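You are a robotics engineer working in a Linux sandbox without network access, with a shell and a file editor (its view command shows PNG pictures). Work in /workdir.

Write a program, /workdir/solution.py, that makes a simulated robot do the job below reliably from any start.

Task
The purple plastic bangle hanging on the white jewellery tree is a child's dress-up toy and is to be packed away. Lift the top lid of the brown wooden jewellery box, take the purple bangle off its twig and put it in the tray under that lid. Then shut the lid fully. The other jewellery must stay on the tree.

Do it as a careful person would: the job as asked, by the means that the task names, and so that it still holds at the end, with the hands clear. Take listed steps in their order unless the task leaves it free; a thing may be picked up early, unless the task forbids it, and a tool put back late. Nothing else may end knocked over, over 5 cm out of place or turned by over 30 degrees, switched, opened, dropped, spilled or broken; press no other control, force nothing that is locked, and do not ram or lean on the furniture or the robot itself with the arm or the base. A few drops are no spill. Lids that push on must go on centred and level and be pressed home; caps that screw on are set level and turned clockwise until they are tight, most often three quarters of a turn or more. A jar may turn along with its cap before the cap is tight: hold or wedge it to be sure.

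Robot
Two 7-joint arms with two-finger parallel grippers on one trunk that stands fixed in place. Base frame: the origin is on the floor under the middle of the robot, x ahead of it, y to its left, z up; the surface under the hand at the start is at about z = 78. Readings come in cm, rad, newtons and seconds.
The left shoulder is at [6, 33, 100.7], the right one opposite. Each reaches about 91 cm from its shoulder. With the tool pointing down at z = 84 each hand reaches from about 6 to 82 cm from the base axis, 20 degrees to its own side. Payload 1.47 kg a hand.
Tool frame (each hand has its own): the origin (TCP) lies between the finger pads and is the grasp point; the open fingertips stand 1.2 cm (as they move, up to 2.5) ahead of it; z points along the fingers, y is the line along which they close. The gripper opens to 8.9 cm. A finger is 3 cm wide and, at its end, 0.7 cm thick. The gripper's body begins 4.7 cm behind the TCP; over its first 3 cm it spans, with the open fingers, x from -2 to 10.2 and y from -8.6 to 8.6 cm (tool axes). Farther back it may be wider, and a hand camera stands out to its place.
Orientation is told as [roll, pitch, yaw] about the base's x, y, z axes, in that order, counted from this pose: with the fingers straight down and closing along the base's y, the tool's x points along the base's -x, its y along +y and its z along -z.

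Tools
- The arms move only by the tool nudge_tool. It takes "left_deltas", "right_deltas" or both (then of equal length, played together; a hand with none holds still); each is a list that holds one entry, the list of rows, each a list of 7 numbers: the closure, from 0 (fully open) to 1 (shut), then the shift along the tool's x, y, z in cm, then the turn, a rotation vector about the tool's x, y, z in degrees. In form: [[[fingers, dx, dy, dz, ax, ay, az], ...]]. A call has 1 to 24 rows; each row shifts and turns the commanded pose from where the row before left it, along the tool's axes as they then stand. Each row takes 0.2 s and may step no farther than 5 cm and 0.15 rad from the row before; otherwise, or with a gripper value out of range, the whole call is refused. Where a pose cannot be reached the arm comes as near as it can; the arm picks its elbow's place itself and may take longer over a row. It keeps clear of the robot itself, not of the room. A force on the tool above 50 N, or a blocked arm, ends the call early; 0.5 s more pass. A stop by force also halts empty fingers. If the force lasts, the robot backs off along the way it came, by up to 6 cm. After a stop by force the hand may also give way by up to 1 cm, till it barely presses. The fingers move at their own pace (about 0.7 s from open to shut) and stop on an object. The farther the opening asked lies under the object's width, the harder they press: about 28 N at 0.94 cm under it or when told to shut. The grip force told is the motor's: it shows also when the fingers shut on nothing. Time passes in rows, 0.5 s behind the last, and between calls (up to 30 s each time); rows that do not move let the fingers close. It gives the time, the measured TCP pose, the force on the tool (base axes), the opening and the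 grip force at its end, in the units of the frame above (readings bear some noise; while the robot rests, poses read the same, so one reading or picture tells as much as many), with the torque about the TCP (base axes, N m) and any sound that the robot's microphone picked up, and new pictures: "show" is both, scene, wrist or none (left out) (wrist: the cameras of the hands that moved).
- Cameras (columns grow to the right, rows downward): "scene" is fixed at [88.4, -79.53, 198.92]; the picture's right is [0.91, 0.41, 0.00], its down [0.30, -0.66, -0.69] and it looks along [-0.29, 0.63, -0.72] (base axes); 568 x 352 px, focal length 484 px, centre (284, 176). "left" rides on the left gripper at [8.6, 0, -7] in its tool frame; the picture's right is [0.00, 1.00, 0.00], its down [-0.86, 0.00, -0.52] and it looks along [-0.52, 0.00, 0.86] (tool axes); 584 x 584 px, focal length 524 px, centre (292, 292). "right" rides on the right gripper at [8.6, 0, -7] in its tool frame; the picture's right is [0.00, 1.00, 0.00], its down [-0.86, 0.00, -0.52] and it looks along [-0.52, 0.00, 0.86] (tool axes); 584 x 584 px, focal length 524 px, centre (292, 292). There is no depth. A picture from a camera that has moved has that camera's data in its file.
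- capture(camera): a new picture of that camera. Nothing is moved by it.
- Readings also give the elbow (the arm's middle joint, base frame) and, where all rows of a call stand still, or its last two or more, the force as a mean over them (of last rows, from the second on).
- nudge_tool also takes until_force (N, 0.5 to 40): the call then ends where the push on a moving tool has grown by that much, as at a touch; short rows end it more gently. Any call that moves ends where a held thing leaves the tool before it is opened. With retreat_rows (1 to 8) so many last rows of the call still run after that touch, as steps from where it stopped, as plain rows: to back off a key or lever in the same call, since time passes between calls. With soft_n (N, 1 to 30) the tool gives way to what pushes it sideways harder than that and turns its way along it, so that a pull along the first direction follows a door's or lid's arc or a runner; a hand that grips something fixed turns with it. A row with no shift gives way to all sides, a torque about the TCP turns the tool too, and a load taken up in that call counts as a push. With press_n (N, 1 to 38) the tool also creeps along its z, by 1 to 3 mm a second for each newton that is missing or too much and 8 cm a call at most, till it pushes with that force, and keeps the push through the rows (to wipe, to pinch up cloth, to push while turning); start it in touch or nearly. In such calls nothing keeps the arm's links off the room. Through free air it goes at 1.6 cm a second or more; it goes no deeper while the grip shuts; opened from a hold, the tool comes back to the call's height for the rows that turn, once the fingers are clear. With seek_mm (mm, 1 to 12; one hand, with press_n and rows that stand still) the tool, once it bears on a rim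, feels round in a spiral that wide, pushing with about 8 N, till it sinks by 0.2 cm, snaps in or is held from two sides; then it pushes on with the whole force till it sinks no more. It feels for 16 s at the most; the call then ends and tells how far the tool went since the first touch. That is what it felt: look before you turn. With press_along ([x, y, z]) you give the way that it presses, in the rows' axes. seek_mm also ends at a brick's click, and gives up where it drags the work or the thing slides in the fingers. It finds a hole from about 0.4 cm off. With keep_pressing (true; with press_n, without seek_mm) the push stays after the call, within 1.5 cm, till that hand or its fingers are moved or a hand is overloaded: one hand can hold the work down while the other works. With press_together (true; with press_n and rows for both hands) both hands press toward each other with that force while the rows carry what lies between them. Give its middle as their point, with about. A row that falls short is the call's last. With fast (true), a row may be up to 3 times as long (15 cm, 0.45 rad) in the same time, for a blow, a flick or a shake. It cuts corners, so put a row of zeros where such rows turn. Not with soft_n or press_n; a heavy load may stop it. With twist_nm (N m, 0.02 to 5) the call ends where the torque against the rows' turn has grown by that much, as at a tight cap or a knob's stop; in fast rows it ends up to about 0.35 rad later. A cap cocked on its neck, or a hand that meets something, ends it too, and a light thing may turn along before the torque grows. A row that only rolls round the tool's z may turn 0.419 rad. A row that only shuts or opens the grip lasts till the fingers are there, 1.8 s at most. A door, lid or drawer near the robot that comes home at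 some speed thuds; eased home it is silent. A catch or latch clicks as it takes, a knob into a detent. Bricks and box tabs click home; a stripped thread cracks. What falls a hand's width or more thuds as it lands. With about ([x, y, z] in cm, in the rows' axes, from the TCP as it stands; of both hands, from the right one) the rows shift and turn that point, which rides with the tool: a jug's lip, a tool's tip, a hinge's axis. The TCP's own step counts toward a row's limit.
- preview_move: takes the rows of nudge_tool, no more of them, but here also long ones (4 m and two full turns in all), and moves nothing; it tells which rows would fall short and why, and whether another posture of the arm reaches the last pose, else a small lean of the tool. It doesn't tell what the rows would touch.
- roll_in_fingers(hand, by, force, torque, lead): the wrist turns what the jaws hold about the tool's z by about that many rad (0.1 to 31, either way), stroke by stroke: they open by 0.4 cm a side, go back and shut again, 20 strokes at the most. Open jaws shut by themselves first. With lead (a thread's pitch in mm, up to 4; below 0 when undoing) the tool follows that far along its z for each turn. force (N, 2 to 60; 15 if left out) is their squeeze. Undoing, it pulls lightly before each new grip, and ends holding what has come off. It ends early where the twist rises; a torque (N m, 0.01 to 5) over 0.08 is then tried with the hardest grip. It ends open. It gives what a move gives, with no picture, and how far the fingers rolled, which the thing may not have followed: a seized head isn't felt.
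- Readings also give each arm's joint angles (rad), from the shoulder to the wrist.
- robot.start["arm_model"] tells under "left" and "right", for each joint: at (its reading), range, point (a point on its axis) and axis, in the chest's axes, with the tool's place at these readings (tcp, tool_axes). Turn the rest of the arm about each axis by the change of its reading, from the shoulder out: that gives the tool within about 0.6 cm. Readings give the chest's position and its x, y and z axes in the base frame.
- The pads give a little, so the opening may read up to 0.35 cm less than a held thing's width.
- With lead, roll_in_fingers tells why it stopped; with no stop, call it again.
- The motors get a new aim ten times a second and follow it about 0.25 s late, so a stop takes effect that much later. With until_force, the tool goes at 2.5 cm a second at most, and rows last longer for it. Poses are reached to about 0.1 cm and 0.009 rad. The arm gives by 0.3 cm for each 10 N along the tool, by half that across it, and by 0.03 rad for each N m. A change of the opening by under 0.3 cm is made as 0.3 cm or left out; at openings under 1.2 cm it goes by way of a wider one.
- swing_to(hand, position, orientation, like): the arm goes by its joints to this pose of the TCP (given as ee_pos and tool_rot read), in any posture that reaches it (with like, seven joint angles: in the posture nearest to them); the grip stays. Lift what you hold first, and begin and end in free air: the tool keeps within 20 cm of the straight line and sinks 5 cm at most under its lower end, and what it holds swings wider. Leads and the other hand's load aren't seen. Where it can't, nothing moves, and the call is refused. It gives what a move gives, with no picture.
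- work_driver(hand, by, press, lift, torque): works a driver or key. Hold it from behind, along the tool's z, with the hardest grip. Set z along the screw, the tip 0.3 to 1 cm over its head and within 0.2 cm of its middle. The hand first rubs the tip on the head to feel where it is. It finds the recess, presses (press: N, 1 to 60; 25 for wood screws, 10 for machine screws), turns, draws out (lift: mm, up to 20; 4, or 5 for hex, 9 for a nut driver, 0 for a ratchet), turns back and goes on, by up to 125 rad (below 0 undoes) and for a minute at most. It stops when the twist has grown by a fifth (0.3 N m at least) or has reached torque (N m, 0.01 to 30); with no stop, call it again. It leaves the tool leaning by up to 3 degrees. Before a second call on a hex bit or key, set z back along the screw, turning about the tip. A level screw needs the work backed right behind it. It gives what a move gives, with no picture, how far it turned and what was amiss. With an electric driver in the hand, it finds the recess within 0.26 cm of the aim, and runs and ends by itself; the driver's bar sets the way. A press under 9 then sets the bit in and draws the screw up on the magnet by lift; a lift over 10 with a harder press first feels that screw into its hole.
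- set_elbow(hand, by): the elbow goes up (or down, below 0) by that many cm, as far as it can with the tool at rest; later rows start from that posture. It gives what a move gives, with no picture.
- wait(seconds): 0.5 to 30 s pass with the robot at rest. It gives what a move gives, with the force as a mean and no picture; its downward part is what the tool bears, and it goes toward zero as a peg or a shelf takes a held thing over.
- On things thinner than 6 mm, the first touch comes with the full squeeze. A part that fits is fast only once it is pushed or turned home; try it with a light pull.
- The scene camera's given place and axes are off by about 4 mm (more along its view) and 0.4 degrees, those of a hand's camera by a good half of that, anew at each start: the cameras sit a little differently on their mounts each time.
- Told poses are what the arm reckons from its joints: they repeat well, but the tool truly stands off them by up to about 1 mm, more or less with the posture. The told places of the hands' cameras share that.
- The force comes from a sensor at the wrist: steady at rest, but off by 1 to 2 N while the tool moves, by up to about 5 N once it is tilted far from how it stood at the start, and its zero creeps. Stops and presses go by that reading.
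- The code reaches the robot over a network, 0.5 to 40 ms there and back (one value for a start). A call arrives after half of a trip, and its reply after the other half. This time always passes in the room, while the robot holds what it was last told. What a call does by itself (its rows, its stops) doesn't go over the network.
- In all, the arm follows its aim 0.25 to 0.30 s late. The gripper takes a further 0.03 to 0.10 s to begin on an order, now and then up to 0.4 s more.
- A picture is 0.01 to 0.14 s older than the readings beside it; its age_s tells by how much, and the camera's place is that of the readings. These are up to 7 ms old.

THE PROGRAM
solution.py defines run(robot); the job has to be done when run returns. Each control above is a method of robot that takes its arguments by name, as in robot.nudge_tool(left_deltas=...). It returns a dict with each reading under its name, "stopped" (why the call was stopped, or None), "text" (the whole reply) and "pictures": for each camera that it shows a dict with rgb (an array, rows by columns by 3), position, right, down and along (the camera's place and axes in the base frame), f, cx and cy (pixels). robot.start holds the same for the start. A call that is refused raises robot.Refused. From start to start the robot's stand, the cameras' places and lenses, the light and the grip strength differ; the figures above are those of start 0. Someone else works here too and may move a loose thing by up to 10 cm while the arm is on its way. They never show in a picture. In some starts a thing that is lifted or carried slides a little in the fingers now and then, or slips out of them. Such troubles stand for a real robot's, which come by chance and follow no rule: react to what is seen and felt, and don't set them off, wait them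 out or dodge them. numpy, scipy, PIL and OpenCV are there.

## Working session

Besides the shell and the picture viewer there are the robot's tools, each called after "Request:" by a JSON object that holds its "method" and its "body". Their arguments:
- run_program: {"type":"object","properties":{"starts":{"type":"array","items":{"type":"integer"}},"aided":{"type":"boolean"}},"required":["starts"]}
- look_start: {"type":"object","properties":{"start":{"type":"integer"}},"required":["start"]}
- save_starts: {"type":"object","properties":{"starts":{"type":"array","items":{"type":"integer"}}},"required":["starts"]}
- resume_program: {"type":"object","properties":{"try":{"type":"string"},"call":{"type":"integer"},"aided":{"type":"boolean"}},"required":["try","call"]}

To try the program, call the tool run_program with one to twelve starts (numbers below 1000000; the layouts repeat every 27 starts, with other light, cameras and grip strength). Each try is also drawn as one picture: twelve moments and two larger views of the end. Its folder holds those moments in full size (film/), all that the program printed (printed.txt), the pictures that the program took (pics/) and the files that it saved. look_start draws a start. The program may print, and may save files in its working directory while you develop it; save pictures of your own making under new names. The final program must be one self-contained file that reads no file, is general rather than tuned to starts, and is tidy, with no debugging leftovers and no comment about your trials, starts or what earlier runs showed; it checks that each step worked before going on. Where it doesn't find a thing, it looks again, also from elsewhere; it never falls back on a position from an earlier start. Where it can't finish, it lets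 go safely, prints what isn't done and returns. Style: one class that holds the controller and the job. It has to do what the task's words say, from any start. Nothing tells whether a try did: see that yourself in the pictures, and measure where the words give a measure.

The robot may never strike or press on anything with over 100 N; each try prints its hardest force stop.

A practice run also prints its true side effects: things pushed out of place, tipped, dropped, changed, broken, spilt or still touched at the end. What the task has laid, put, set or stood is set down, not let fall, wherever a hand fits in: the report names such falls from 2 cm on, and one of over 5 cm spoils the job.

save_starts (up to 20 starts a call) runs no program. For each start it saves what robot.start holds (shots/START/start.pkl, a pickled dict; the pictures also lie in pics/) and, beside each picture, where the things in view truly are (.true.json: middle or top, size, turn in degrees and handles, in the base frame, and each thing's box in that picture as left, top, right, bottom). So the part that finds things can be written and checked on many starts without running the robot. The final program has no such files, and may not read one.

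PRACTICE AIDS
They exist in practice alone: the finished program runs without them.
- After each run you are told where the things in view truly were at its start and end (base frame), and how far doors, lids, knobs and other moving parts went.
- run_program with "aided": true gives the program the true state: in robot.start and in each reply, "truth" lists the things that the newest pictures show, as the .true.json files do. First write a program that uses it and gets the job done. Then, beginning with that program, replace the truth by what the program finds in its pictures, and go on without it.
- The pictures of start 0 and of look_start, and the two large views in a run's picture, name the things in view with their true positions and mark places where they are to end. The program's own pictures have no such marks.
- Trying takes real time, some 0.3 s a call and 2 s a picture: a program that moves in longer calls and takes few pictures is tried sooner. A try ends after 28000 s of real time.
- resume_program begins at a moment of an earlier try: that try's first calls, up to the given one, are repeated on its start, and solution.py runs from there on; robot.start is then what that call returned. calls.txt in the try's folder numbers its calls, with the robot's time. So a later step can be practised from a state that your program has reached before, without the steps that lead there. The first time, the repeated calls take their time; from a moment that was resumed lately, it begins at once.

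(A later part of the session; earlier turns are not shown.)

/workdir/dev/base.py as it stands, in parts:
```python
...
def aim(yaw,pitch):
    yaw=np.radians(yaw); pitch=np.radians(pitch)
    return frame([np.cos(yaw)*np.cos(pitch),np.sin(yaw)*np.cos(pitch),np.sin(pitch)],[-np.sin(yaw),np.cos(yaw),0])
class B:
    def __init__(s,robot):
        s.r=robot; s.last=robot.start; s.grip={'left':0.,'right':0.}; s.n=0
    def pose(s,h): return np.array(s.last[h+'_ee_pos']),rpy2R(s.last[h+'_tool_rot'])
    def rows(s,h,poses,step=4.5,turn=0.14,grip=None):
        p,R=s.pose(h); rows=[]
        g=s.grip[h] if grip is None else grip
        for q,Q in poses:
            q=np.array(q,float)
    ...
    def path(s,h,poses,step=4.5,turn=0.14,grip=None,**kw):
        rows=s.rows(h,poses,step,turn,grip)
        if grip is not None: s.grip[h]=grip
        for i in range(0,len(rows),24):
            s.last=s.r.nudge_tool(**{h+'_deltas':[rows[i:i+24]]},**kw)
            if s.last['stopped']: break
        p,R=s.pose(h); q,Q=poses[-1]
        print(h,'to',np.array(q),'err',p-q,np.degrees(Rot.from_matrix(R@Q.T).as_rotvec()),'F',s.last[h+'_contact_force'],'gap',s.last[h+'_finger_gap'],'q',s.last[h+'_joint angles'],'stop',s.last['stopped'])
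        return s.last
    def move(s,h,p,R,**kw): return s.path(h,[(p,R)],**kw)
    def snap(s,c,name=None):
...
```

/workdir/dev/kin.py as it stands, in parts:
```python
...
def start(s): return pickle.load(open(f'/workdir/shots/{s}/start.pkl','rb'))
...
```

```bash
cd /workdir; cut -c1-260 runs/005_start1/printed.txt | head -48
```

```text
right to [ 33.51 -14.    94.88] err [ 0.04  0.05 -0.02] [ 0.  -0.1  0. ] F [-1.1, -1.8, 1.6] gap 4.88 q [0.855, -0.81, 0.127, 3.035, -1.372, 0.728, -1.145] stop None
T pre lid -0.0 [56.6, -14.0, 90.4] bangle [87.4, 11.7, 109.0] -113.0 1 in tool [-49.44   2.21  14.38]
right to [ 33.51 -14.    94.88] err [ 0.02 -0.07 -0.02] [0.09 0.01 0.09] F [-0.9, -1.9, 1.8] gap 4.88 q [0.855, -0.817, 0.124, 3.04, -1.37, 0.726, -1.152] stop None
right to [ 38.71 -14.    91.88] err [ 0.01 -0.02  0.01] [ 0.06  0.13 -0.07] F [-1.2, -1.9, 1.7] gap 4.88 q [0.71, -0.499, 0.052, 2.909, -1.78, 0.639, -0.845] stop None
right to [ 38.71 -14.    91.88] err [-0.01  0.    0.01] [ 0.    0.13 -0.17] F [-0.8, -3.7, 1.7] gap 3.2 q [0.712, -0.499, 0.052, 2.909, -1.777, 0.639, -0.846] stop None
right to [ 38.76 -14.    92.47] err [-0.06  0.01 -0.01] [-0.21 -0.15  0.06] F [-2.0, -3.5, 1.0] gap 3.2 q [0.707, -0.524, 0.042, 2.906, -1.74, 0.616, -0.908] stop None
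right to [ 58.42 -14.   108.37] err [ 0.12 -0.04  0.01] [0.11 0.02 0.25] F [-0.1, -1.5, 1.2] gap 3.2 q [0.958, 0.154, -0.644, 1.606, 0.035, 1.229, -2.824] stop None
right to [ 58.42 -14.   108.37] err [-0.11  0.12 -0.06] [-0.28  0.19 -0.17] F [0.0, -0.3, 0.4] gap 4.85 q [0.963, 0.154, -0.642, 1.607, 0.026, 1.236, -2.808] stop None
right to [ 57.27 -14.   114.26] err [ 0.02 -0.05 -0.01] [ 0.23  0.13 -0.13] F [-0.2, -0.7, 0.1] gap 4.85 q [0.946, 0.14, -0.627, 1.45, 0.023, 1.398, -2.808] stop None
T open lid 98.0 [56.6, -14.0, 90.4] bangle [87.4, 11.7, 109.0] -113.0 1 in tool [-49.42   2.1   14.37]
right to [ 34 -38 118] err [ 0.08 -0.01  0.01] [ 0.06 -0.56  0.19] F [-0.1, 0.2, -0.2] gap 4.88 q [1.288, -0.963, -0.62, 1.876, -0.574, 2.047, -3.06] stop None
left to [ 73.87  17.44 111.  ] err [-0.03 -0.1  -0.16] [0.16 0.36 0.16] F [-4.3, -2.8, 0.1] gap 8.88 q [2.332, -1.218, -1.522, 2.012, 0.248, -0.801, -1.431] stop None
T look lid 98.0 [56.6, -14.0, 90.4] bangle [87.4, 11.7, 109.0] -113.0 1 in tool [-1.74 -0.06 14.7 ]
left to [ 81.23  14.32 109.  ] err [ 0.01 -0.01  0.12] [-0.14 -0.36 -0.18] F [-4.4, -3.0, 0.0] gap 8.88 q [2.576, -1.288, -1.63, 1.658, 0.162, -0.672, -1.429] stop None
T look2 lid 98.0 [56.6, -14.0, 90.4] bangle [87.4, 11.7, 109.0] -113.0 1 in tool [-0.17 -0.03  6.69]
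left to [ 86.76  11.97 109.  ] err [-0.07  0.05  0.07] [ 0.01 -0.01  0.17] F [-4.2, -3.3, 0.3] gap 8.88 q [2.8, -1.292, -1.721, 1.299, 0.202, -0.531, -1.443] stop None
T at lid 98.0 [56.6, -14.0, 90.4] bangle [87.4, 11.7, 109.0] -113.0 1 in tool [-0.07  0.02  0.78]
left to [ 86.76  11.97 109.  ] err [0.07 0.02 0.08] [ 0.01 -0.    0.12] F [-4.1, -2.9, 2.3] gap 7.13 q [2.805, -1.295, -1.721, 1.29, 0.199, -0.527, -1.443] stop None
T held lid 98.0 [56.6, -14.0, 90.4] bangle [87.6, 11.7, 109.0] -113.0 1 in tool [-0.08 -0.03  0.82]
left to [ 79.39  15.1  111.  ] err [-0.03  0.05 -0.02] [ 0.01 -0.   -0.29] F [-4.2, -3.0, 0.2] gap 7.13 q [2.51, -1.236, -1.593, 1.744, 0.232, -0.691, -1.447] stop None
T off lid 98.0 [56.6, -14.0, 90.4] bangle [80.1, 14.8, 110.9] -113.0 1 in tool [-0.08  0.03  0.82]
left to [ 55  24 118] err [ 0.04 -0.08  0.01] [-0.01 -0.03  0.22] F [-1.6, -1.7, -0.1] gap 7.13 q [0.4, -0.452, -0.225, 2.206, 0.126, 0.614, -0.314] stop None
MOVED c1 twig offcut [61.5, 24.4, 78.2] [65.9, 33.6, 78.2] -60.0
MOVED c1 twig offcut [65.9, 33.6, 78.2] [70.8, 27.4, 78.4] -140.0
T c1 lid 98.0 [56.6, -14.0, 90.4] bangle [55.6, 23.7, 117.4] -113.0 44 in tool [-0.01 -0.01  0.86]
left to [ 48. -10. 116.] err [-0.26  1.43  0.02] [-0.51 -0.13  3.72] F [0.1, -0.3, 0.0] gap 7.13 q [0.805, 0.733, -0.091, 0.396, 0.072, 2.005, -2.311] stop None
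T c2 lid 98.0 [56.6, -14.0, 90.4] bangle [47.8, -8.6, 115.2] 94.0 89 in tool [-0.06 -0.03  0.82]
left to [ 48.  -11.   93.4] err [ 0.   -0.01  0.11] [ 0.11 -0.23  0.  ] F [-0.2, 0.2, 0.3] gap 7.13 q [0.881, 0.499, -0.093, 1.461, 0.045, 1.183, -2.36] stop None
T c3 lid 98.0 [56.6, -14.0, 90.4] bangle [48.0, -11.0, 92.7] 90.0 89 in tool [0.   0.01 0.81]
left to [ 48.  -11.   88.9] err [0.06 0.01 0.37] [ 0.   -0.11  0.  ] F [-0.2, -0.1, 0.8] gap 7.13 q [0.871, 0.532, -0.08, 1.532, 0.044, 1.077, -2.36] stop stopped in row 2 (left hand): the force on the tool changed by as much as was asked; the commanded pose n
[48.06, -10.99, 89.27]
MOVED down bangle [46.8, -9.0, 80.0] [65.0, -50.0, 78.5] -90.0
T down lid 98.0 [56.6, -14.0, 90.4] bangle [48.1, -11.0, 88.4] 90.0 89 in tool [-0.04 -0.01  0.87]
left to [ 48.06 -10.99  89.27] err [ 0.    0.01 -0.01] [-0.   -0.   -0.52] F [-0.4, 0.0, 0.0] gap 8.45 q [0.869, 0.532, -0.079, 1.532, 0.042, 1.077, -2.368] stop None
left to [ 48.06 -10.99 105.27] err [ 0.    0.09 -0.08] [0.   0.23 0.  ] F [-0.2, -0.3, -0.3] gap 8.45 q [0.836, 0.497, -0.045, 1.127, 0.024, 1.518, -2.347] stop None
T placed lid 98.0 [56.6, -14.0, 90.4] bangle [48.1, -11.0, 88.0] 90.0 90 in tool [-0.07 -0.1  17.19]
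left to [ 36  25 120] err [  9.39 -35.92  -4.33] [-0.23  0.11 -0.  ] F [-0.2, 0.1, 0.2] gap 8.45 q [0.843, 0.756, -0.017, 0.363, 0.016, 2.021, -2.306] stop None
right to [ 57.62 -14.   116.17] err [-7.71 -7.17  0.72] [ 0.41  0.94 12.98] F [-0.9, 2.3, -0.6] gap 4.85 q [2.485, -1.276, -0.7, 1.566, -1.311, 2.295, -2.25] stop stopped in row 8 (left hand): the force on the tool passed its limit at 76 N (the readings are fr
T pre2 lid 98.0 [56.6, -14.0, 90.4] bangle [48.1, -11.0, 88.0] 90.0 90 in tool [ 0.46 -2.46 27.97]
right to [ 59.01 -14.   108.29] err [-5.73 -4.09  5.65] [ 3.1  -2.33 11.17] F [-0.3, 1.2, 0.0] gap 4.85 q [2.501, -1.332, -0.777, 1.616, -1.391, 2.154, -2.227] stop stopped in row 7 (left hand): the force on the tool passed its limit at 60 N (the readings are 
right to [ 59.01 -14.   108.29] err [-3.31 -1.1   3.57] [ 3.6  -4.09  8.61] F [1.0, 1.7, -1.2] gap 2.28 q [2.56, -1.353, -0.841, 1.611, -1.471, 2.086, -2.183] stop stopped in row 3 (left hand): the force on the tool passed its limit at 66 N (the readings are f
right to [ 38.91 -14.    93.65] err [14.99 -0.1  15.3 ] [ 2.2  40.   -1.14] F [-0.8, -1.5, 2.0] gap 2.24 q [2.52, -1.368, -0.892, 1.775, -1.494, 2.059, -1.925] stop stopped in row 7 (right hand): the force on the tool passed its limit at 50 N (the readings are
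right to [ 38.71 -14.    91.88] err [ 0.07 -0.18 -0.14] [-0.2   0.18 -0.06] F [-1.1, -1.9, 1.8] gap 2.28 q [2.07, -1.48, -1.251, 3.016, -2.239, 1.873, -1.33] stop None
right to [ 38.71 -14.    91.88] err [-0.05 -0.13 -0.03] [-0.23  0.18  0.  ] F [-1.1, -2.1, 1.7] gap 4.88 q [2.077, -1.478, -1.243, 3.016, -2.229, 1.878, -1.326] stop None
right to [ 33.51 -14.    94.88] err [ 0.01 -0.01 -0.03] [ 0.2  -0.39  0.18] F [-0.9, -1.6, 1.1] gap 4.88 q [2.258, -1.552, -0.993, 3.067, -1.965, 2.115, -1.248] stop None
T shut lid 98.0 [56.6, -14.0, 90.4] bangle [48.1, -11.0, 88.0] 90.0 90 in tool [ 5.52 -9.06 22.39]
right to [ 32 -18 120] err [ 0.05 -0.01  0.03] [ 0.11  0.29 -0.11] F [0.1, 0.0, 0.1] gap 4.88 q [2.578, -1.208, -0.541, 1.679, -0.822, 2.428, -1.459] stop None
T end lid 98.0 [56.6, -14.0, 90.4] bangle [48.1, -11.0, 88.0] 90.0 90 in tool [ 5.53 -9.06 22.39]
```

View /workdir/runs/005_start1/film.png

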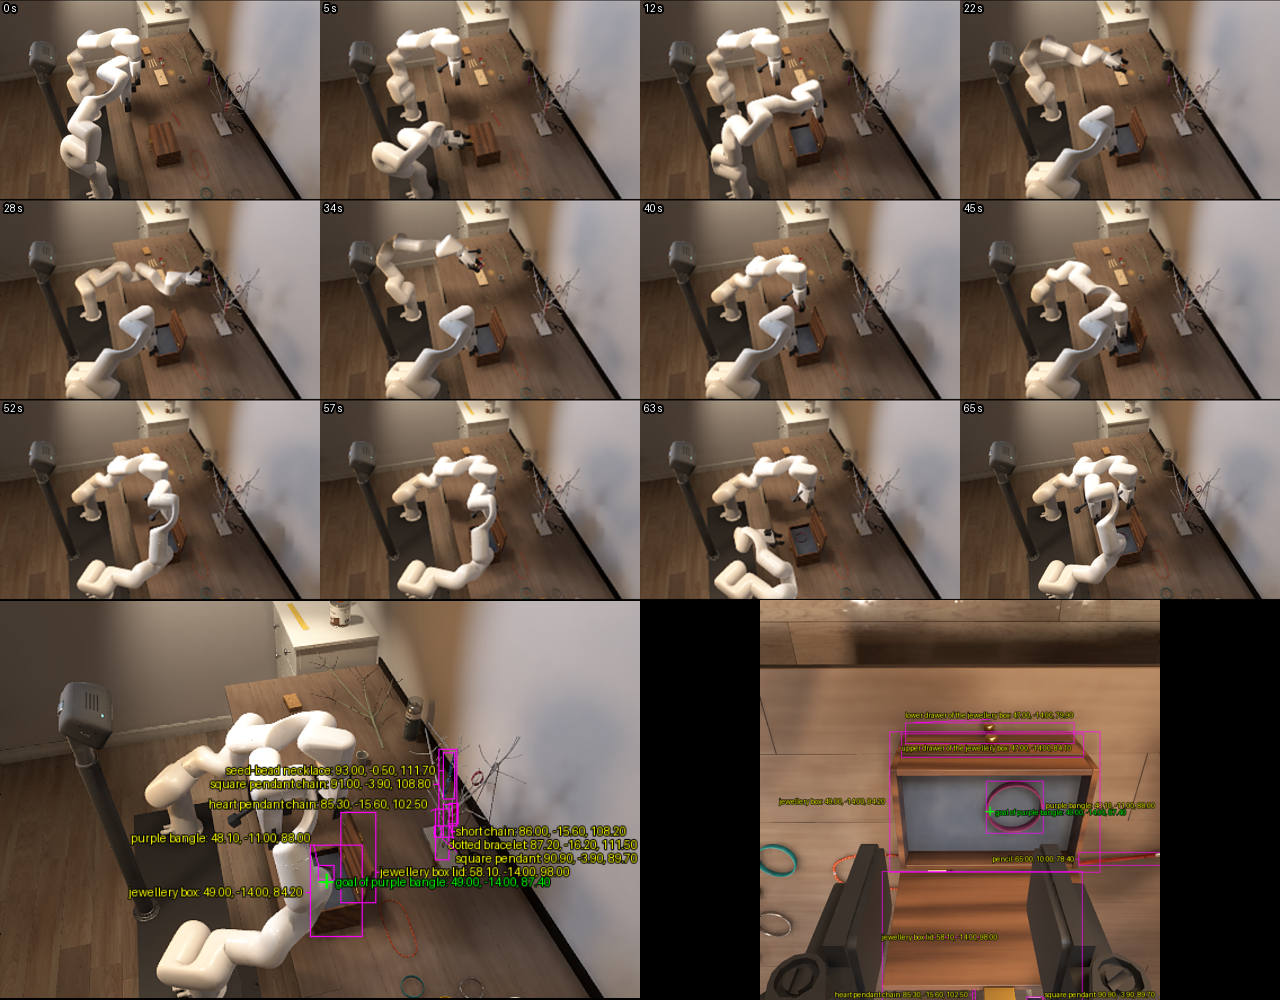

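```bash
cd /workdir; python3 - <<'E'
s=open('dev/base.py').read()
s=s.replace("        return s.last\n    def move","        if (s.last['stopped'] and 'until_force' not in kw) or (not s.last['stopped'] and np.linalg.norm(p-q)>1.5): print(s.last['text']); raise Abort()\n        return s.last\n    def move")
s=s.replace("class B:","class Abort(Exception): pass\nclass B:")
s=s.replace("'stop',s.last['stopped'])","'stop',s.last['stopped'],[(k,v) for k,v in s.last.items() if 'sound' in k or 'heard' in k])")
open('dev/base.py','w').write(s)
E
cat > dev/survey.py <<'E'
def tip(g): 
    y=3.5465-(8.88-g)/2; return 1.2+np.sqrt(5.5**2-y*y)-4.204
FL=np.diag([-1.,-1,1])
def rz(a): return Rot.from_rotvec([0,0,np.radians(a)]).as_matrix()
def run(robot):
    try: job(robot)
    except Abort: print('ABORT')
def job(robot):
    b=B(robot)
    T={t['name']:t for t in robot.start['truth']}
    def upd(c,tag):
        r=robot.capture(camera=c); pickle.dump((r['pictures'][c],r['truth']),open(f'p_{tag}.pkl','wb'))
        for t in r['truth']:
            o=T.get(t['name'])
            if o and 'centre' in t and np.linalg.norm(np.subtract(t['centre'],o['centre']))>0.25 and t['name'] not in('jewellery box lid','purple bangle','bangle','twig offcut'): print('MOVED',tag,t['name'],o['centre'],t['centre'],t.get('yaw'))
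            T[t['name']]=t
        p,R=b.pose('left'); B_=T['purple bangle']
        print('T',tag,'lid',T['jewellery box lid']['now'],T['jewellery box lid']['pivot'],'bangle',B_['centre'],B_['yaw'],B_['tilt'],'in tool',R.T@(np.array(B_['centre'])-p))
    def pose(th,back=0):
        L=T['jewellery box lid']; H=np.array(L['pivot']); ax=np.array(L['axis']); yaw=np.degrees(np.arctan2(-ax[0],ax[1]))
        f=np.cross(ax,[0,0,1])
        g=H+Rot.from_rotvec(ax*np.radians(th)).apply(-16.2*f+[0,0,.5])
        R=aim(yaw,-32-th*48/98)@FL
        return g-R[:,2]*(tip(3.2)-0.5+back),R
    b.move('left',[35,24,120],aim(0,-90)@rz(-60))
    b.path('right',[([33,-22,118],aim(0,-90)@rz(90)),([32,-16,112],aim(0,-60)@FL)]); upd('right','pre0')
    b.move('right',*pose(0,6),grip=0.45); upd('right','pre')
    b.move('right',*pose(0,6))
    b.move('right',*pose(0),step=1.5)
    b.move('right',*pose(0),grip=0.75)
    b.path('right',[pose(2)])
    b.path('right',[pose(a) for a in np.linspace(2,96,24)[1:]])
    b.move('right',*pose(96),grip=0.45)
    b.move('right',*pose(96,6)); upd('right','open')
    b.move('right',[42,-40,114],aim(0,-80)@FL)
    def bp(back,up=0):
        Bg=T['purple bangle']; R=aim(Bg['yaw']+90,0)@FL
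        return np.array(Bg['centre'])-R[:,2]*(0.7+back)+[0,0,up],R
    b.move('left',[45,28,116],aim(-20,-40)@FL);
    b.move('left',[52,28,112],aim(-20,0)@FL); upd('left','far')
    b.path('left',[bp(14,0)]); upd('left','look')
    b.move('left',*bp(6)); upd('left','look2')
    b.move('left',*bp(0),step=1.5)
    b.move('left',*bp(0),grip=0.32); 
    c,R=bp(0); upd('left','held')
    z=R[:,2]
    b.path('left',[(c+[0,0,1.5],R),(c+[0,0,2]-z*2,R),(c+[0,0,2]-z*8,R)],step=1); upd('left','off')
    tr=np.array(T['top tray of the jewellery box']['top'])
    b.path('left',[([55,24,110],aim(-23,-45)@FL)]); upd('left','c1')
    b.path('left',[([42,20,104],aim(0,-90)@rz(-90)),([tr[0]-2,tr[1]+24,101],aim(0,-90))]); upd('left','c2')
    tr=np.array(T['top tray of the jewellery box']['top'])
    b.path('left',[(tr+[-2,3,13],aim(0,-90)),(tr+[-1,3,5],aim(0,-90))]); upd('left','c3')
    b.move('left',tr+[-1,3,1.5],aim(0,-90),until_force=4); print(b.last['left_ee_pos'])
    p,R=b.pose('left'); b.move('left',p,R,grip=0.05)
    b.move('left',p+[-1,0,13],R); upd('left','placed')
    b.path('left',[(p+[-3,22,14],R),([35,24,115],aim(0,-90)@rz(-40))])
    b.move('right',*pose(98,7),grip=0.45); upd('right','pre2')
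    b.move('right',*pose(98),step=1.5)
    b.move('right',*pose(98),grip=0.75)
    b.path('right',[pose(a) for a in np.linspace(98,6,24)[1:]])
    b.path('right',[pose(a) for a in np.linspace(6,0,6)[1:]])
    b.move('right',*pose(0),grip=0.45)
    b.move('right',*pose(0,6)); upd('right','shut')
    b.move('right',[32,-16,112],aim(0,-60)@FL); upd('right','end')
E
cat dev/base.py dev/survey.py > solution.py
```

```text
(no output)
```

Request:
{"method": "run_program", "body": {"starts": [1,3], "aided": true}}

```text
start 1: the program ran to its end; ended at 74 s after 48 calls; force stops 0; side effects: none; picture: runs/006_start1/film.png
truly, at the start (base frame, cm): jewellery box lid middle [49.0, -14.0, 90.9], turned to -0.0 degrees (shut 0.0, open 98.0); purple bangle middle [87.4, 11.7, 109.0], turned -113.0 degrees; top tray of the jewellery box top [49.0, -14.0, 87.4], turned -90.0 degrees
truly, at the end (base frame, cm): jewellery box lid middle [49.0, -13.9, 90.9], turned to -0.0 degrees (shut 0.0, open 98.0); purple bangle middle [47.9, -10.7, 88.0], turned 90.0 degrees; top tray of the jewellery box top [49.0, -13.9, 87.4], turned -90.0 degrees; upper drawer of the jewellery box middle [47.0, -13.9, 84.1], slid to 0.0 (shut 0.0, open 10.0); jewellery box middle [49.0, -13.9, 84.2], turned -90.0 degrees; lower drawer of the jewellery box middle [47.0, -13.9, 79.9], slid to 0.0 (shut 0.0, open 10.0)
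truly, parts that move: jewellery box lid turns from 0 (shut) to 98 (open) degrees: -0 at the start, -0 to 98 on the way, -0 at the end; upper drawer of the jewellery box slides from 0 (shut) to 100 (open) mm: 0 at the start, 0 to 0 on the way, 0 at the end; lower drawer of the jewellery box slides from 0 (shut) to 100 (open) mm: 0 at the start, 0 to 0 on the way, 0 at the end
 q [0.969, 0.536, -0.208, 1.536, 0.124, 1.086, -2.409] stop stopped in row 1 (left hand): the force on the tool changed by as much as was asked; the commanded pose now lies on the row's line, as far along as the tool got []
[47.89, -10.81, 89.28]
left to [ 47.89 -10.81  89.28] err [-0.05 -0.12 -0.03] [0. 0. 0.] F [-0.2, -0.1, 0.1] gap 8.45 q [0.97, 0.538, -0.206, 1.532, 0.124, 1.087, -2.407] stop None []
left to [ 46.89 -10.81 102.28] err [0.06 0.06 0.  ] [0. 0. 0.] F [-0.4, 0.1, -0.1] gap 8.45 q [0.948, 0.45, -0.182, 1.288, 0.084, 1.414, -2.37] stop None []
T placed lid 98.0 [56.6, -13.9, 90.4] bangle [47.8, -10.8, 88.0] 90.0 90 in tool [-0.92 -0.05 14.28]
left to [ 35  24 115] err [ 0.05 -0.17  0.18] [ 0.15 -0.18  0.11] F [-0.1, 0.3, 0.1] gap 8.45 q [0.667, -0.557, -0.232, 1.998, -0.126, 1.686, -1.986] stop None []
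right to [ 57.8  -13.9  115.19] err [ 0.12 -0.06  0.01] [ 0.   -0.03  0.32] F [-0.1, -1.2, 0.2] gap 4.85 q [0.986, 0.209, -0.721, 1.353, 0.089, 1.463, 0.281] stop None []
T pre2 lid 98.0 [56.6, -13.9, 90.4] bangle [47.8, -10.8, 88.0] 90.0 90 in tool [ 12.66 -34.69  27.13]
right to [ 59.01 -13.9  108.29] err [-0.22 -0.03 -0.  ] [-0.11  0.09 -0.23] F [-0.4, -0.3, 0.0] gap 4.85 q [0.991, 0.194, -0.698, 1.567, 0.073, 1.262, 0.3] stop None []
right to [ 59.01 -13.9  108.29] err [-0.11 -0.06 -0.01] [-0.06  0.32 -0.22] F [-3.2, -1.8, 0.9] gap 3.2 q [0.986, 0.202, -0.698, 1.557, 0.08, 1.269, 0.295] stop None []
right to [ 38.94 -13.9   93.71] err [ 0.21  0.12 -0.11] [ 0.45 -0.75  0.17] F [-0.9, 0.8, 1.7] gap 3.2 q [0.77, -0.552, -0.066, 2.88, -1.639, 0.592, 2.079] stop None []
right to [ 38.75 -13.9   91.93] err [ 0.06 -0.02  0.07] [0.06 0.07 0.13] F [1.5, 0.4, 1.8] gap 3.2 q [0.773, -0.504, -0.035, 2.899, -1.749, 0.63, 2.227] stop None [('heard', 'thud')]
right to [ 38.75 -13.9   91.93] err [-0.06 -0.09 -0.04] [-0.43  0.19  0.1 ] F [-1.0, -2.2, 1.6] gap 4.88 q [0.775, -0.506, -0.033, 2.902, -1.738, 0.635, 2.217] stop None []
right to [ 33.66 -13.9   95.11] err [-0.08  0.   -0.02] [ 0.09  0.07 -0.29] F [-1.5, -2.0, 1.8] gap 4.88 q [0.911, -0.81, 0.059, 3.018, -1.339, 0.757, 1.941] stop None []
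T shut lid -0.0 [56.6, -13.9, 90.4] bangle [47.9, -10.7, 88.0] 90.0 90 in tool [ 12.52 -34.71  27.13]
right to [ 32 -16 112] err [ 0.04  0.11 -0.09] [0.25 0.09 0.35] F [-1.2, -1.3, 0.8] gap 4.85 q [1.148, -0.913, -0.169, 2.443, -0.586, 1.339, 1.082] stop None []
T end lid -0.0 [56.6, -13.9, 90.4] bangle [47.9, -10.7, 88.0] 90.0 90 in tool [ 12.52 -34.71  27.13]

start 3: the program ran to its end; ended at 75 s after 48 calls; force stops 0; side effects: none; picture: runs/006_start3/film.png
truly, at the start (base frame, cm): jewellery box lid middle [44.0, -9.0, 90.9], turned to -0.0 degrees (shut 0.0, open 98.0); purple bangle middle [82.4, 16.7, 109.0], turned -113.0 degrees; top tray of the jewellery box top [44.0, -9.0, 87.4], turned -90.0 degrees; upper drawer of the jewellery box middle [42.0, -9.0, 84.1], slid to 0.0 (shut 0.0, open 10.0); jewellery box middle [44.0, -9.0, 84.2], turned -90.0 degrees
truly, at the end (base frame, cm): jewellery box lid middle [43.9, -9.0, 90.9], turned to -0.0 degrees (shut 0.0, open 98.0); purple bangle middle [42.8, -5.8, 88.0], turned 90.0 degrees; top tray of the jewellery box top [43.9, -9.0, 87.4], turned -90.0 degrees; upper drawer of the jewellery box middle [42.0, -9.0, 84.1], slid to 0.0 (shut 0.0, open 10.0); jewellery box middle [43.9, -9.0, 84.2], turned -90.0 degrees; lower drawer of the jewellery box middle [42.0, -9.0, 79.9], slid to 0.0 (shut 0.0, open 10.0); twig offcut middle [56.5, 29.4, 78.2], turned -82.0 degrees
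truly, parts that move: jewellery box lid turns from 0 (shut) to 98 (open) degrees: -0 at the start, -0 to 98 on the way, -0 at the end; upper drawer of the jewellery box slides from 0 (shut) to 100 (open) mm: 0 at the start, 0 to 0 on the way, 0 at the end; lower drawer of the jewellery box slides from 0 (shut) to 100 (open) mm: 0 at the start, 0 to 0 on the way, 0 at the end
.   -0.11  0.  ] F [0.1, 0.1, 0.2] gap 7.13 q [0.909, 0.298, -0.106, 1.883, 0.037, 0.962, -2.354] stop stopped in row 1 (left hand): the force on the tool changed by as much as was asked; the commanded pose now lies on the row's line, as far along as the tool got []
[43.01, -5.93, 89.28]
left to [43.01 -5.93 89.28] err [-0.01  0.01  0.  ] [0. 0. 0.] F [-0.1, 0.2, -0.2] gap 8.43 q [0.909, 0.298, -0.108, 1.883, 0.037, 0.962, -2.354] stop None []
left to [ 42.01  -5.93 102.28] err [ 0.05 -0.11 -0.14] [0. 0. 0.] F [-0.1, 0.2, -0.4] gap 8.43 q [0.897, 0.182, -0.079, 1.662, 0.014, 1.299, -2.325] stop None []
T placed lid 98.0 [51.6, -9.0, 90.4] bangle [42.9, -5.9, 88.0] 90.0 90 in tool [-0.81  0.14 14.14]
left to [ 35  24 115] err [-0.04  0.03  0.1 ] [0.29 0.1  0.11] F [0.3, 0.1, -0.5] gap 8.43 q [0.581, -0.55, -0.18, 2.004, -0.098, 1.684, -2.025] stop None []
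right to [ 52.8   -9.   115.19] err [ 0.02 -0.13  0.06] [-0.17  0.2  -0.06] F [-0.3, 0.0, 0.0] gap 4.84 q [0.904, 0.08, -0.419, 1.463, -0.052, 1.456, 0.49] stop None []
T pre2 lid 98.0 [51.6, -9.0, 90.4] bangle [42.9, -5.9, 88.0] 90.0 90 in tool [ 13.2  -28.11  26.94]
right to [ 54.01  -9.   108.29] err [ 0.05  0.13 -0.11] [-0.11 -0.37  0.  ] F [-0.6, -0.2, 0.5] gap 4.84 q [0.89, 0.077, -0.407, 1.674, -0.059, 1.239, 0.503] stop None []
right to [ 54.01  -9.   108.29] err [-0.   -0.06  0.05] [ 0.17  0.09 -0.06] F [0.2, -1.5, 0.7] gap 3.19 q [0.885, 0.075, -0.408, 1.669, -0.049, 1.25, 0.494] stop None []
right to [33.94 -9.   93.71] err [ 0.01 -0.02  0.06] [ 0.29 -0.23  0.1 ] F [3.4, 0.4, 0.7] gap 3.19 q [0.749, -0.564, 0.276, 2.869, -1.29, 0.663, 2.042] stop None []
right to [33.75 -9.   91.93] err [0.02 0.   0.21] [ 0.06 -0.27 -0.11] F [1.6, -1.0, 6.2] gap 3.19 q [0.723, -0.501, 0.349, 2.876, -1.401, 0.7, 2.211] stop None []
right to [33.75 -9.   91.93] err [-0.14  0.05 -0.22] [-0.06  0.3  -0.12] F [-1.0, 1.1, 0.4] gap 4.87 q [0.724, -0.49, 0.347, 2.876, -1.401, 0.695, 2.213] stop None []
right to [28.66 -9.   95.11] err [ 0.03 -0.01 -0.02] [-0.33 -0.04  0.19] F [-0.7, 1.3, 0.1] gap 4.87 q [0.916, -0.716, 0.394, 2.932, -1.045, 0.827, 1.983] stop None []
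T shut lid -0.0 [51.5, -9.0, 90.4] bangle [42.8, -5.8, 88.0] 90.0 90 in tool [ 13.21 -27.98  26.93]
right to [ 32 -16 112] err [ 0.01 -0.1   0.02] [0.25 0.38 0.46] F [-0.6, 0.8, 0.6] gap 4.87 q [1.075, -0.908, -0.133, 2.445, -0.541, 1.316, 1.035] stop None []
T end lid -0.0 [51.5, -9.0, 90.4] bangle [42.8, -5.8, 88.0] 90.0 90 in tool [ 13.26 -27.97  26.92]
```

```bash
cd /workdir; python3 - <<'E'
s=open('dev/survey.py').read()
s=s.replace("""def run(robot):
    try: job(robot)
    except Abort: print('ABORT')
""","""import builtins
def print(*a):
    with open('log.txt','a') as f: builtins.print(*a,file=f)
    if a and a[0] in('MOVED','ABORT'): builtins.print(*a)
def run(robot):
    try: job(robot)
    except Abort: print('ABORT')
""")
s=s.replace("np.linspace(6,0,6)","np.linspace(6,0,14)")
open('dev/survey.py','w').write(s)
E
cat dev/base.py dev/survey.py > solution.py
```

```text
(no output)
```

Request:
{"method": "run_program", "body": {"starts": [2,4,5,6,7,8,9,10,11,12,13,14], "aided": true}}

```text
start 2: the program ran to its end; ended at 73 s after 48 calls; force stops 0; side effects: none; picture: runs/007_start2/film.png
truly, at the start (base frame, cm): jewellery box lid middle [44.0, -14.0, 90.9], turned to -0.0 degrees (shut 0.0, open 98.0); purple bangle middle [82.4, 11.7, 109.0], turned -113.0 degrees; top tray of the jewellery box top [44.0, -14.0, 87.4], turned -90.0 degrees; upper drawer of the jewellery box middle [42.0, -14.0, 84.1], slid to 0.0 (shut 0.0, open 10.0); jewellery box middle [44.0, -14.0, 84.2], turned -90.0 degrees
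truly, at the end (base frame, cm): jewellery box lid middle [43.9, -13.9, 90.9], turned to -0.0 degrees (shut 0.0, open 98.0); purple bangle middle [43.4, -10.9, 88.0], turned 90.0 degrees; top tray of the jewellery box top [44.0, -13.9, 87.4], turned -90.0 degrees; upper drawer of the jewellery box middle [42.0, -13.9, 84.1], slid to 0.0 (shut 0.0, open 10.0); jewellery box middle [44.0, -13.9, 84.2], turned -90.0 degrees; lower drawer of the jewellery box middle [42.0, -13.9, 79.9], slid to 0.0 (shut 0.0, open 10.0)
truly, parts that move: jewellery box lid turns from 0 (shut) to 98 (open) degrees: -0 at the start, -0 to 98 on the way, -0 at the end; upper drawer of the jewellery box slides from 0 (shut) to 100 (open) mm: 0 at the start, 0 to 0 on the way, 0 at the end; lower drawer of the jewellery box slides from 0 (shut) to 100 (open) mm: 0 at the start, 0 to 0 on the way, 0 at the end

start 4: the program ran to its end; ended at 77 s after 48 calls; force stops 0; side effects: none; picture: runs/007_start4/film.png
truly, at the start (base frame, cm): jewellery box lid middle [49.0, -14.0, 90.9], turned to -0.0 degrees (shut 0.0, open 98.0); purple bangle middle [87.4, 11.7, 109.0], turned -113.0 degrees; top tray of the jewellery box top [49.0, -14.0, 87.4], turned -90.0 degrees; upper drawer of the jewellery box middle [47.0, -14.0, 84.1], slid to 0.0 (shut 0.0, open 10.0)
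truly, at the end (base frame, cm): jewellery box lid middle [48.9, -13.9, 90.9], turned to -0.0 degrees (shut 0.0, open 98.0); purple bangle middle [47.9, -10.8, 88.0], turned 90.0 degrees; top tray of the jewellery box top [49.0, -13.9, 87.4], turned -90.0 degrees; upper drawer of the jewellery box middle [47.0, -13.9, 84.1], slid to 0.0 (shut 0.0, open 10.0); jewellery box middle [49.0, -13.9, 84.2], turned -90.0 degrees; lower drawer of the jewellery box middle [47.0, -13.9, 79.9], slid to 0.0 (shut 0.0, open 10.0)
truly, parts that move: jewellery box lid turns from 0 (shut) to 98 (open) degrees: -0 at the start, -0 to 98 on the way, -0 at the end; upper drawer of the jewellery box slides from 0 (shut) to 100 (open) mm: 0 at the start, 0 to 0 on the way, 0 at the end; lower drawer of the jewellery box slides from 0 (shut) to 100 (open) mm: 0 at the start, 0 to 0 on the way, 0 at the end

start 5: the program ran to its end; ended at 71 s after 48 calls; force stops 0; side effects: none; picture: runs/007_start5/film.png
truly, at the start (base frame, cm): jewellery box lid middle [44.0, -14.0, 90.9], turned to -0.0 degrees (shut 0.0, open 98.0); purple bangle middle [82.4, 11.7, 109.0], turned -113.0 degrees; top tray of the jewellery box top [44.0, -14.0, 87.4], turned -90.0 degrees; upper drawer of the jewellery box middle [42.0, -14.0, 84.1], slid to 0.0 (shut 0.0, open 10.0); jewellery box middle [44.0, -14.0, 84.2], turned -90.0 degrees
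truly, at the end (base frame, cm): jewellery box lid middle [43.7, -14.3, 90.9], turned to -0.0 degrees (shut 0.0, open 98.0); purple bangle middle [42.8, -11.1, 88.0], turned 90.0 degrees; top tray of the jewellery box top [43.8, -14.3, 87.4], turned -90.0 degrees; upper drawer of the jewellery box middle [41.8, -14.3, 84.1], slid to 0.0 (shut 0.0, open 10.0); jewellery box middle [43.8, -14.3, 84.2], turned -90.0 degrees; lower drawer of the jewellery box middle [41.8, -14.3, 79.9], slid to 0.0 (shut 0.0, open 10.0)
truly, parts that move: jewellery box lid turns from 0 (shut) to 98 (open) degrees: -0 at the start, -0 to 98 on the way, -0 at the end; upper drawer of the jewellery box slides from 0 (shut) to 100 (open) mm: 0 at the start, 0 to 0 on the way, 0 at the end; lower drawer of the jewellery box slides from 0 (shut) to 100 (open) mm: 0 at the start, 0 to 0 on the way, 0 at the end
MOVED shut upper drawer of the jewellery box [42.0, -14.1, 84.1] [41.8, -14.3, 84.1] None
MOVED shut lower drawer of the jewellery box [42.0, -14.1, 79.9] [41.8, -14.3, 79.9] None

start 6: the program ran to its end; ended at 74 s after 48 calls; force stops 0; side effects: none; picture: runs/007_start6/film.png
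truly, at the start (base frame, cm): jewellery box lid middle [44.0, -9.0, 90.9], turned to -0.0 degrees (shut 0.0, open 98.0); purple bangle middle [82.4, 16.7, 109.0], turned -113.0 degrees; top tray of the jewellery box top [44.0, -9.0, 87.4], turned -90.0 degrees
truly, at the end (base frame, cm): jewellery box lid middle [43.7, -8.8, 90.9], turned to -0.0 degrees (shut 0.0, open 98.0); purple bangle middle [42.7, -5.6, 88.0], turned 90.0 degrees; top tray of the jewellery box top [43.7, -8.8, 87.4], turned -90.0 degrees; upper drawer of the jewellery box middle [41.8, -8.8, 84.1], slid to 0.0 (shut 0.0, open 10.0); jewellery box middle [43.7, -8.8, 84.2], turned -90.0 degrees; lower drawer of the jewellery box middle [41.8, -8.8, 79.9], slid to 0.0 (shut 0.0, open 10.0); twig offcut middle [56.5, 29.4, 78.2], turned -82.0 degrees
truly, parts that move: jewellery box lid turns from 0 (shut) to 98 (open) degrees: -0 at the start, -0 to 98 on the way, -0 at the end; upper drawer of the jewellery box slides from 0 (shut) to 100 (open) mm: 0 at the start, 0 to 0 on the way, 0 at the end; lower drawer of the jewellery box slides from 0 (shut) to 100 (open) mm: 0 at the start, 0 to 0 on the way, 0 at the end
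MOVED shut upper drawer of the jewellery box [42.1, -8.9, 84.1] [41.8, -8.8, 84.1] None
MOVED shut jewellery box [44.0, -8.9, 84.2] [43.7, -8.8, 84.2] -90.0
MOVED shut lower drawer of the jewellery box [42.1, -8.9, 79.9] [41.8, -8.8, 79.9] None

start 7: the program ran to its end; ended at 74 s after 48 calls; force stops 0; side effects: none; picture: runs/007_start7/film.png
truly, at the start (base frame, cm): jewellery box lid middle [49.0, -14.0, 90.9], turned to -0.0 degrees (shut 0.0, open 98.0); purple bangle middle [87.4, 11.7, 109.0], turned -113.0 degrees; top tray of the jewellery box top [49.0, -14.0, 87.4], turned -90.0 degrees
truly, at the end (base frame, cm): jewellery box lid middle [48.9, -13.9, 90.9], turned to -0.0 degrees (shut 0.0, open 98.0); purple bangle middle [48.1, -10.8, 88.0], turned 89.0 degrees; top tray of the jewellery box top [49.0, -13.9, 87.4], turned -90.0 degrees; upper drawer of the jewellery box middle [47.0, -13.9, 84.1], slid to 0.0 (shut 0.0, open 10.0); jewellery box middle [49.0, -13.9, 84.2], turned -90.0 degrees; lower drawer of the jewellery box middle [47.0, -13.9, 79.9], slid to 0.0 (shut 0.0, open 10.0)
truly, parts that move: jewellery box lid turns from 0 (shut) to 98 (open) degrees: -0 at the start, -0 to 98 on the way, -0 at the end; upper drawer of the jewellery box slides from 0 (shut) to 100 (open) mm: 0 at the start, 0 to 0 on the way, 0 at the end; lower drawer of the jewellery box slides from 0 (shut) to 100 (open) mm: 0 at the start, 0 to 0 on the way, 0 at the end

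start 8: the program ran to its end; ended at 75 s after 48 calls; force stops 0; side effects: none; picture: runs/007_start8/film.png
truly, at the start (base frame, cm): jewellery box lid middle [44.0, -14.0, 90.9], turned to -0.0 degrees (shut 0.0, open 98.0); purple bangle middle [82.4, 11.7, 109.0], turned -113.0 degrees; top tray of the jewellery box top [44.0, -14.0, 87.4], turned -90.0 degrees; upper drawer of the jewellery box middle [42.0, -14.0, 84.1], slid to 0.0 (shut 0.0, open 10.0); jewellery box middle [44.0, -14.0, 84.2], turned -90.0 degrees
truly, at the end (base frame, cm): jewellery box lid middle [43.9, -14.0, 90.9], turned to -0.0 degrees (shut 0.0, open 98.0); purple bangle middle [43.0, -10.9, 88.0], turned 90.0 degrees; top tray of the jewellery box top [44.0, -14.0, 87.4], turned -90.0 degrees; upper drawer of the jewellery box middle [42.0, -14.0, 84.1], slid to 0.0 (shut 0.0, open 10.0); jewellery box middle [44.0, -14.0, 84.2], turned -90.0 degrees; lower drawer of the jewellery box middle [42.0, -14.0, 79.9], slid to 0.0 (shut 0.0, open 10.0); twig offcut middle [56.5, 24.4, 78.2], turned -82.0 degrees
truly, parts that move: jewellery box lid turns from 0 (shut) to 98 (open) degrees: -0 at the start, -0 to 98 on the way, -0 at the end; upper drawer of the jewellery box slides from 0 (shut) to 100 (open) mm: 0 at the start, 0 to 0 on the way, 0 at the end; lower drawer of the jewellery box slides from 0 (shut) to 100 (open) mm: 0 at the start, 0 to 0 on the way, 0 at the end

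start 9: the program ran to its end; ended at 69 s after 48 calls; force stops 0; side effects: none; picture: runs/007_start9/film.png
truly, at the start (base frame, cm): jewellery box lid middle [44.0, -9.0, 90.9], turned to -0.0 degrees (shut 0.0, open 98.0); purple bangle middle [82.4, 16.7, 109.0], turned -113.0 degrees; top tray of the jewellery box top [44.0, -9.0, 87.4], turned -90.0 degrees; upper drawer of the jewellery box middle [42.0, -9.0, 84.1], slid to 0.0 (shut 0.0, open 10.0)
truly, at the end (base frame, cm): jewellery box lid middle [43.7, -9.0, 90.9], turned to -0.0 degrees (shut 0.0, open 98.0); purple bangle middle [42.7, -5.8, 88.0], turned 90.0 degrees; top tray of the jewellery box top [43.8, -9.0, 87.4], turned -90.0 degrees; upper drawer of the jewellery box middle [41.8, -9.0, 84.1], slid to 0.0 (shut 0.0, open 10.0); jewellery box middle [43.8, -9.0, 84.2], turned -90.0 degrees; lower drawer of the jewellery box middle [41.8, -9.0, 79.9], slid to 0.0 (shut 0.0, open 10.0); twig offcut middle [56.5, 29.4, 78.2], turned -82.0 degrees
truly, parts that move: jewellery box lid turns from 0 (shut) to 98 (open) degrees: -0 at the start, -0 to 98 on the way, -0 at the end; upper drawer of the jewellery box slides from 0 (shut) to 100 (open) mm: 0 at the start, 0 to 0 on the way, 0 at the end; lower drawer of the jewellery box slides from 0 (shut) to 100 (open) mm: 0 at the start, 0 to 0 on the way, 0 at the end

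start 10: the program ran to its end; ended at 76 s after 48 calls; force stops 0; side effects: none; picture: runs/007_start10/film.png
truly, at the start (base frame, cm): jewellery box lid middle [49.0, -14.0, 90.9], turned to -0.0 degrees (shut 0.0, open 98.0); purple bangle middle [87.4, 11.7, 109.0], turned -113.0 degrees; top tray of the jewellery box top [49.0, -14.0, 87.4], turned -90.0 degrees; upper drawer of the jewellery box middle [47.0, -14.0, 84.1], slid to 0.0 (shut 0.0, open 10.0)
truly, at the end (base frame, cm): jewellery box lid middle [48.6, -14.0, 90.9], turned to -0.0 degrees (shut 0.0, open 98.0); purple bangle middle [47.5, -10.9, 88.0], turned 90.0 degrees; top tray of the jewellery box top [48.6, -14.0, 87.4], turned -90.0 degrees; upper drawer of the jewellery box middle [46.6, -14.0, 84.1], slid to 0.0 (shut 0.0, open 10.0); jewellery box middle [48.6, -14.0, 84.2], turned -90.0 degrees; lower drawer of the jewellery box middle [46.6, -14.0, 79.9], slid to 0.0 (shut 0.0, open 10.0)
truly, parts that move: jewellery box lid turns from 0 (shut) to 98 (open) degrees: -0 at the start, -0 to 98 on the way, -0 at the end; upper drawer of the jewellery box slides from 0 (shut) to 100 (open) mm: 0 at the start, 0 to 0 on the way, 0 at the end; lower drawer of the jewellery box slides from 0 (shut) to 100 (open) mm: 0 at the start, 0 to 0 on the way, 0 at the end
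MOVED shut upper drawer of the jewellery box [47.0, -14.0, 84.1] [46.6, -14.0, 84.1] None
MOVED shut jewellery box [48.9, -14.0, 84.2] [48.6, -14.0, 84.2] -90.0
MOVED shut lower drawer of the jewellery box [47.0, -14.0, 79.9] [46.6, -14.0, 79.9] None

start 11: the program ran to its end; ended at 76 s after 48 calls; force stops 0; side effects: none; picture: runs/007_start11/film.png
truly, at the start (base frame, cm): jewellery box lid middle [44.0, -14.0, 90.9], turned to -0.0 degrees (shut 0.0, open 98.0); purple bangle middle [82.4, 11.7, 109.0], turned -113.0 degrees; top tray of the jewellery box top [44.0, -14.0, 87.4], turned -90.0 degrees; upper drawer of the jewellery box middle [42.0, -14.0, 84.1], slid to 0.0 (shut 0.0, open 10.0); jewellery box middle [44.0, -14.0, 84.2], turned -90.0 degrees
truly, at the end (base frame, cm): jewellery box lid middle [43.6, -13.9, 90.9], turned to -0.0 degrees (shut 0.0, open 98.0); purple bangle middle [42.6, -11.0, 88.0], turned 90.0 degrees; top tray of the jewellery box top [43.7, -13.9, 87.4], turned -90.0 degrees; upper drawer of the jewellery box middle [41.7, -13.9, 84.1], slid to 0.0 (shut 0.0, open 10.0); jewellery box middle [43.7, -13.9, 84.2], turned -90.0 degrees; lower drawer of the jewellery box middle [41.7, -13.9, 79.9], slid to 0.0 (shut 0.0, open 10.0); twig offcut middle [56.5, 24.4, 78.2], turned -82.0 degrees
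truly, parts that move: jewellery box lid turns from 0 (shut) to 98 (open) degrees: -0 at the start, -0 to 98 on the way, -0 at the end; upper drawer of the jewellery box slides from 0 (shut) to 100 (open) mm: 0 at the start, 0 to 0 on the way, 0 at the end; lower drawer of the jewellery box slides from 0 (shut) to 100 (open) mm: 0 at the start, 0 to 0 on the way, 0 at the end
MOVED shut upper drawer of the jewellery box [42.0, -14.0, 84.1] [41.7, -13.9, 84.1] None
MOVED shut lower drawer of the jewellery box [42.0, -14.0, 79.9] [41.7, -13.9, 79.9] None

start 12: the program ran to its end; ended at 70 s after 48 calls; force stops 0; side effects: none; picture: runs/007_start12/film.png
truly, at the start (base frame, cm): jewellery box lid middle [44.0, -9.0, 90.9], turned to -0.0 degrees (shut 0.0, open 98.0); purple bangle middle [82.4, 16.7, 109.0], turned -113.0 degrees; top tray of the jewellery box top [44.0, -9.0, 87.4], turned -90.0 degrees; upper drawer of the jewellery box middle [42.0, -9.0, 84.1], slid to 0.0 (shut 0.0, open 10.0); jewellery box middle [44.0, -9.0, 84.2], turned -90.0 degrees
truly, at the end (base frame, cm): jewellery box lid middle [43.8, -9.0, 90.9], turned to -0.0 degrees (shut 0.0, open 98.0); purple bangle middle [42.5, -6.1, 88.0], turned 90.0 degrees; top tray of the jewellery box top [43.8, -9.0, 87.4], turned -90.0 degrees; upper drawer of the jewellery box middle [41.8, -9.0, 84.1], slid to 0.0 (shut 0.0, open 10.0); jewellery box middle [43.8, -9.0, 84.2], turned -90.0 degrees; lower drawer of the jewellery box middle [41.8, -9.0, 79.9], slid to 0.0 (shut 0.0, open 10.0)
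truly, parts that move: jewellery box lid turns from 0 (shut) to 98 (open) degrees: -0 at the start, -0 to 98 on the way, -0 at the end; upper drawer of the jewellery box slides from 0 (shut) to 100 (open) mm: 0 at the start, 0 to 0 on the way, 0 at the end; lower drawer of the jewellery box slides from 0 (shut) to 100 (open) mm: 0 at the start, 0 to 0 on the way, 0 at the end

start 13: the program ran to its end; ended at 74 s after 48 calls; force stops 0; side effects: none; picture: runs/007_start13/film.png
truly, at the start (base frame, cm): jewellery box lid middle [49.0, -14.0, 90.9], turned to -0.0 degrees (shut 0.0, open 98.0); purple bangle middle [87.4, 11.7, 109.0], turned -113.0 degrees; top tray of the jewellery box top [49.0, -14.0, 87.4], turned -90.0 degrees
truly, at the end (base frame, cm): jewellery box lid middle [48.7, -13.8, 90.9], turned to -0.0 degrees (shut 0.0, open 98.0); purple bangle middle [48.0, -10.7, 88.0], turned 90.0 degrees; top tray of the jewellery box top [48.8, -13.8, 87.4], turned -90.0 degrees; upper drawer of the jewellery box middle [46.8, -13.8, 84.1], slid to 0.0 (shut 0.0, open 10.0); jewellery box middle [48.8, -13.8, 84.2], turned -90.0 degrees; lower drawer of the jewellery box middle [46.8, -13.8, 79.9], slid to 0.0 (shut 0.0, open 10.0)
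truly, parts that move: jewellery box lid turns from 0 (shut) to 98 (open) degrees: -0 at the start, -0 to 98 on the way, -0 at the end; upper drawer of the jewellery box slides from 0 (shut) to 100 (open) mm: 0 at the start, 0 to 0 on the way, 0 at the end; lower drawer of the jewellery box slides from 0 (shut) to 100 (open) mm: 0 at the start, 0 to 0 on the way, 0 at the end

start 14: the program ran to its end; ended at 74 s after 48 calls; force stops 0; side effects: none; picture: runs/007_start14/film.png
truly, at the start (base frame, cm): jewellery box lid middle [44.0, -14.0, 90.9], turned to -0.0 degrees (shut 0.0, open 98.0); purple bangle middle [82.4, 11.7, 109.0], turned -113.0 degrees; top tray of the jewellery box top [44.0, -14.0, 87.4], turned -90.0 degrees; upper drawer of the jewellery box middle [42.0, -14.0, 84.1], slid to 0.0 (shut 0.0, open 10.0); jewellery box middle [44.0, -14.0, 84.2], turned -90.0 degrees
truly, at the end (base frame, cm): jewellery box lid middle [43.9, -13.8, 90.9], turned to -0.0 degrees (shut 0.0, open 98.0); purple bangle middle [42.9, -10.9, 88.0], turned 90.0 degrees; top tray of the jewellery box top [44.0, -13.8, 87.4], turned -90.0 degrees; upper drawer of the jewellery box middle [42.0, -13.8, 84.1], slid to 0.0 (shut 0.0, open 10.0); jewellery box middle [44.0, -13.8, 84.2], turned -90.0 degrees; lower drawer of the jewellery box middle [42.0, -13.8, 79.9], slid to 0.0 (shut 0.0, open 10.0)
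truly, parts that move: jewellery box lid turns from 0 (shut) to 98 (open) degrees: -0 at the start, -0 to 98 on the way, -0 at the end; upper drawer of the jewellery box slides from 0 (shut) to 100 (open) mm: 0 at the start, 0 to 0 on the way, 0 at the end; lower drawer of the jewellery box slides from 0 (shut) to 100 (open) mm: 0 at the start, 0 to 0 on the way, 0 at the end
```

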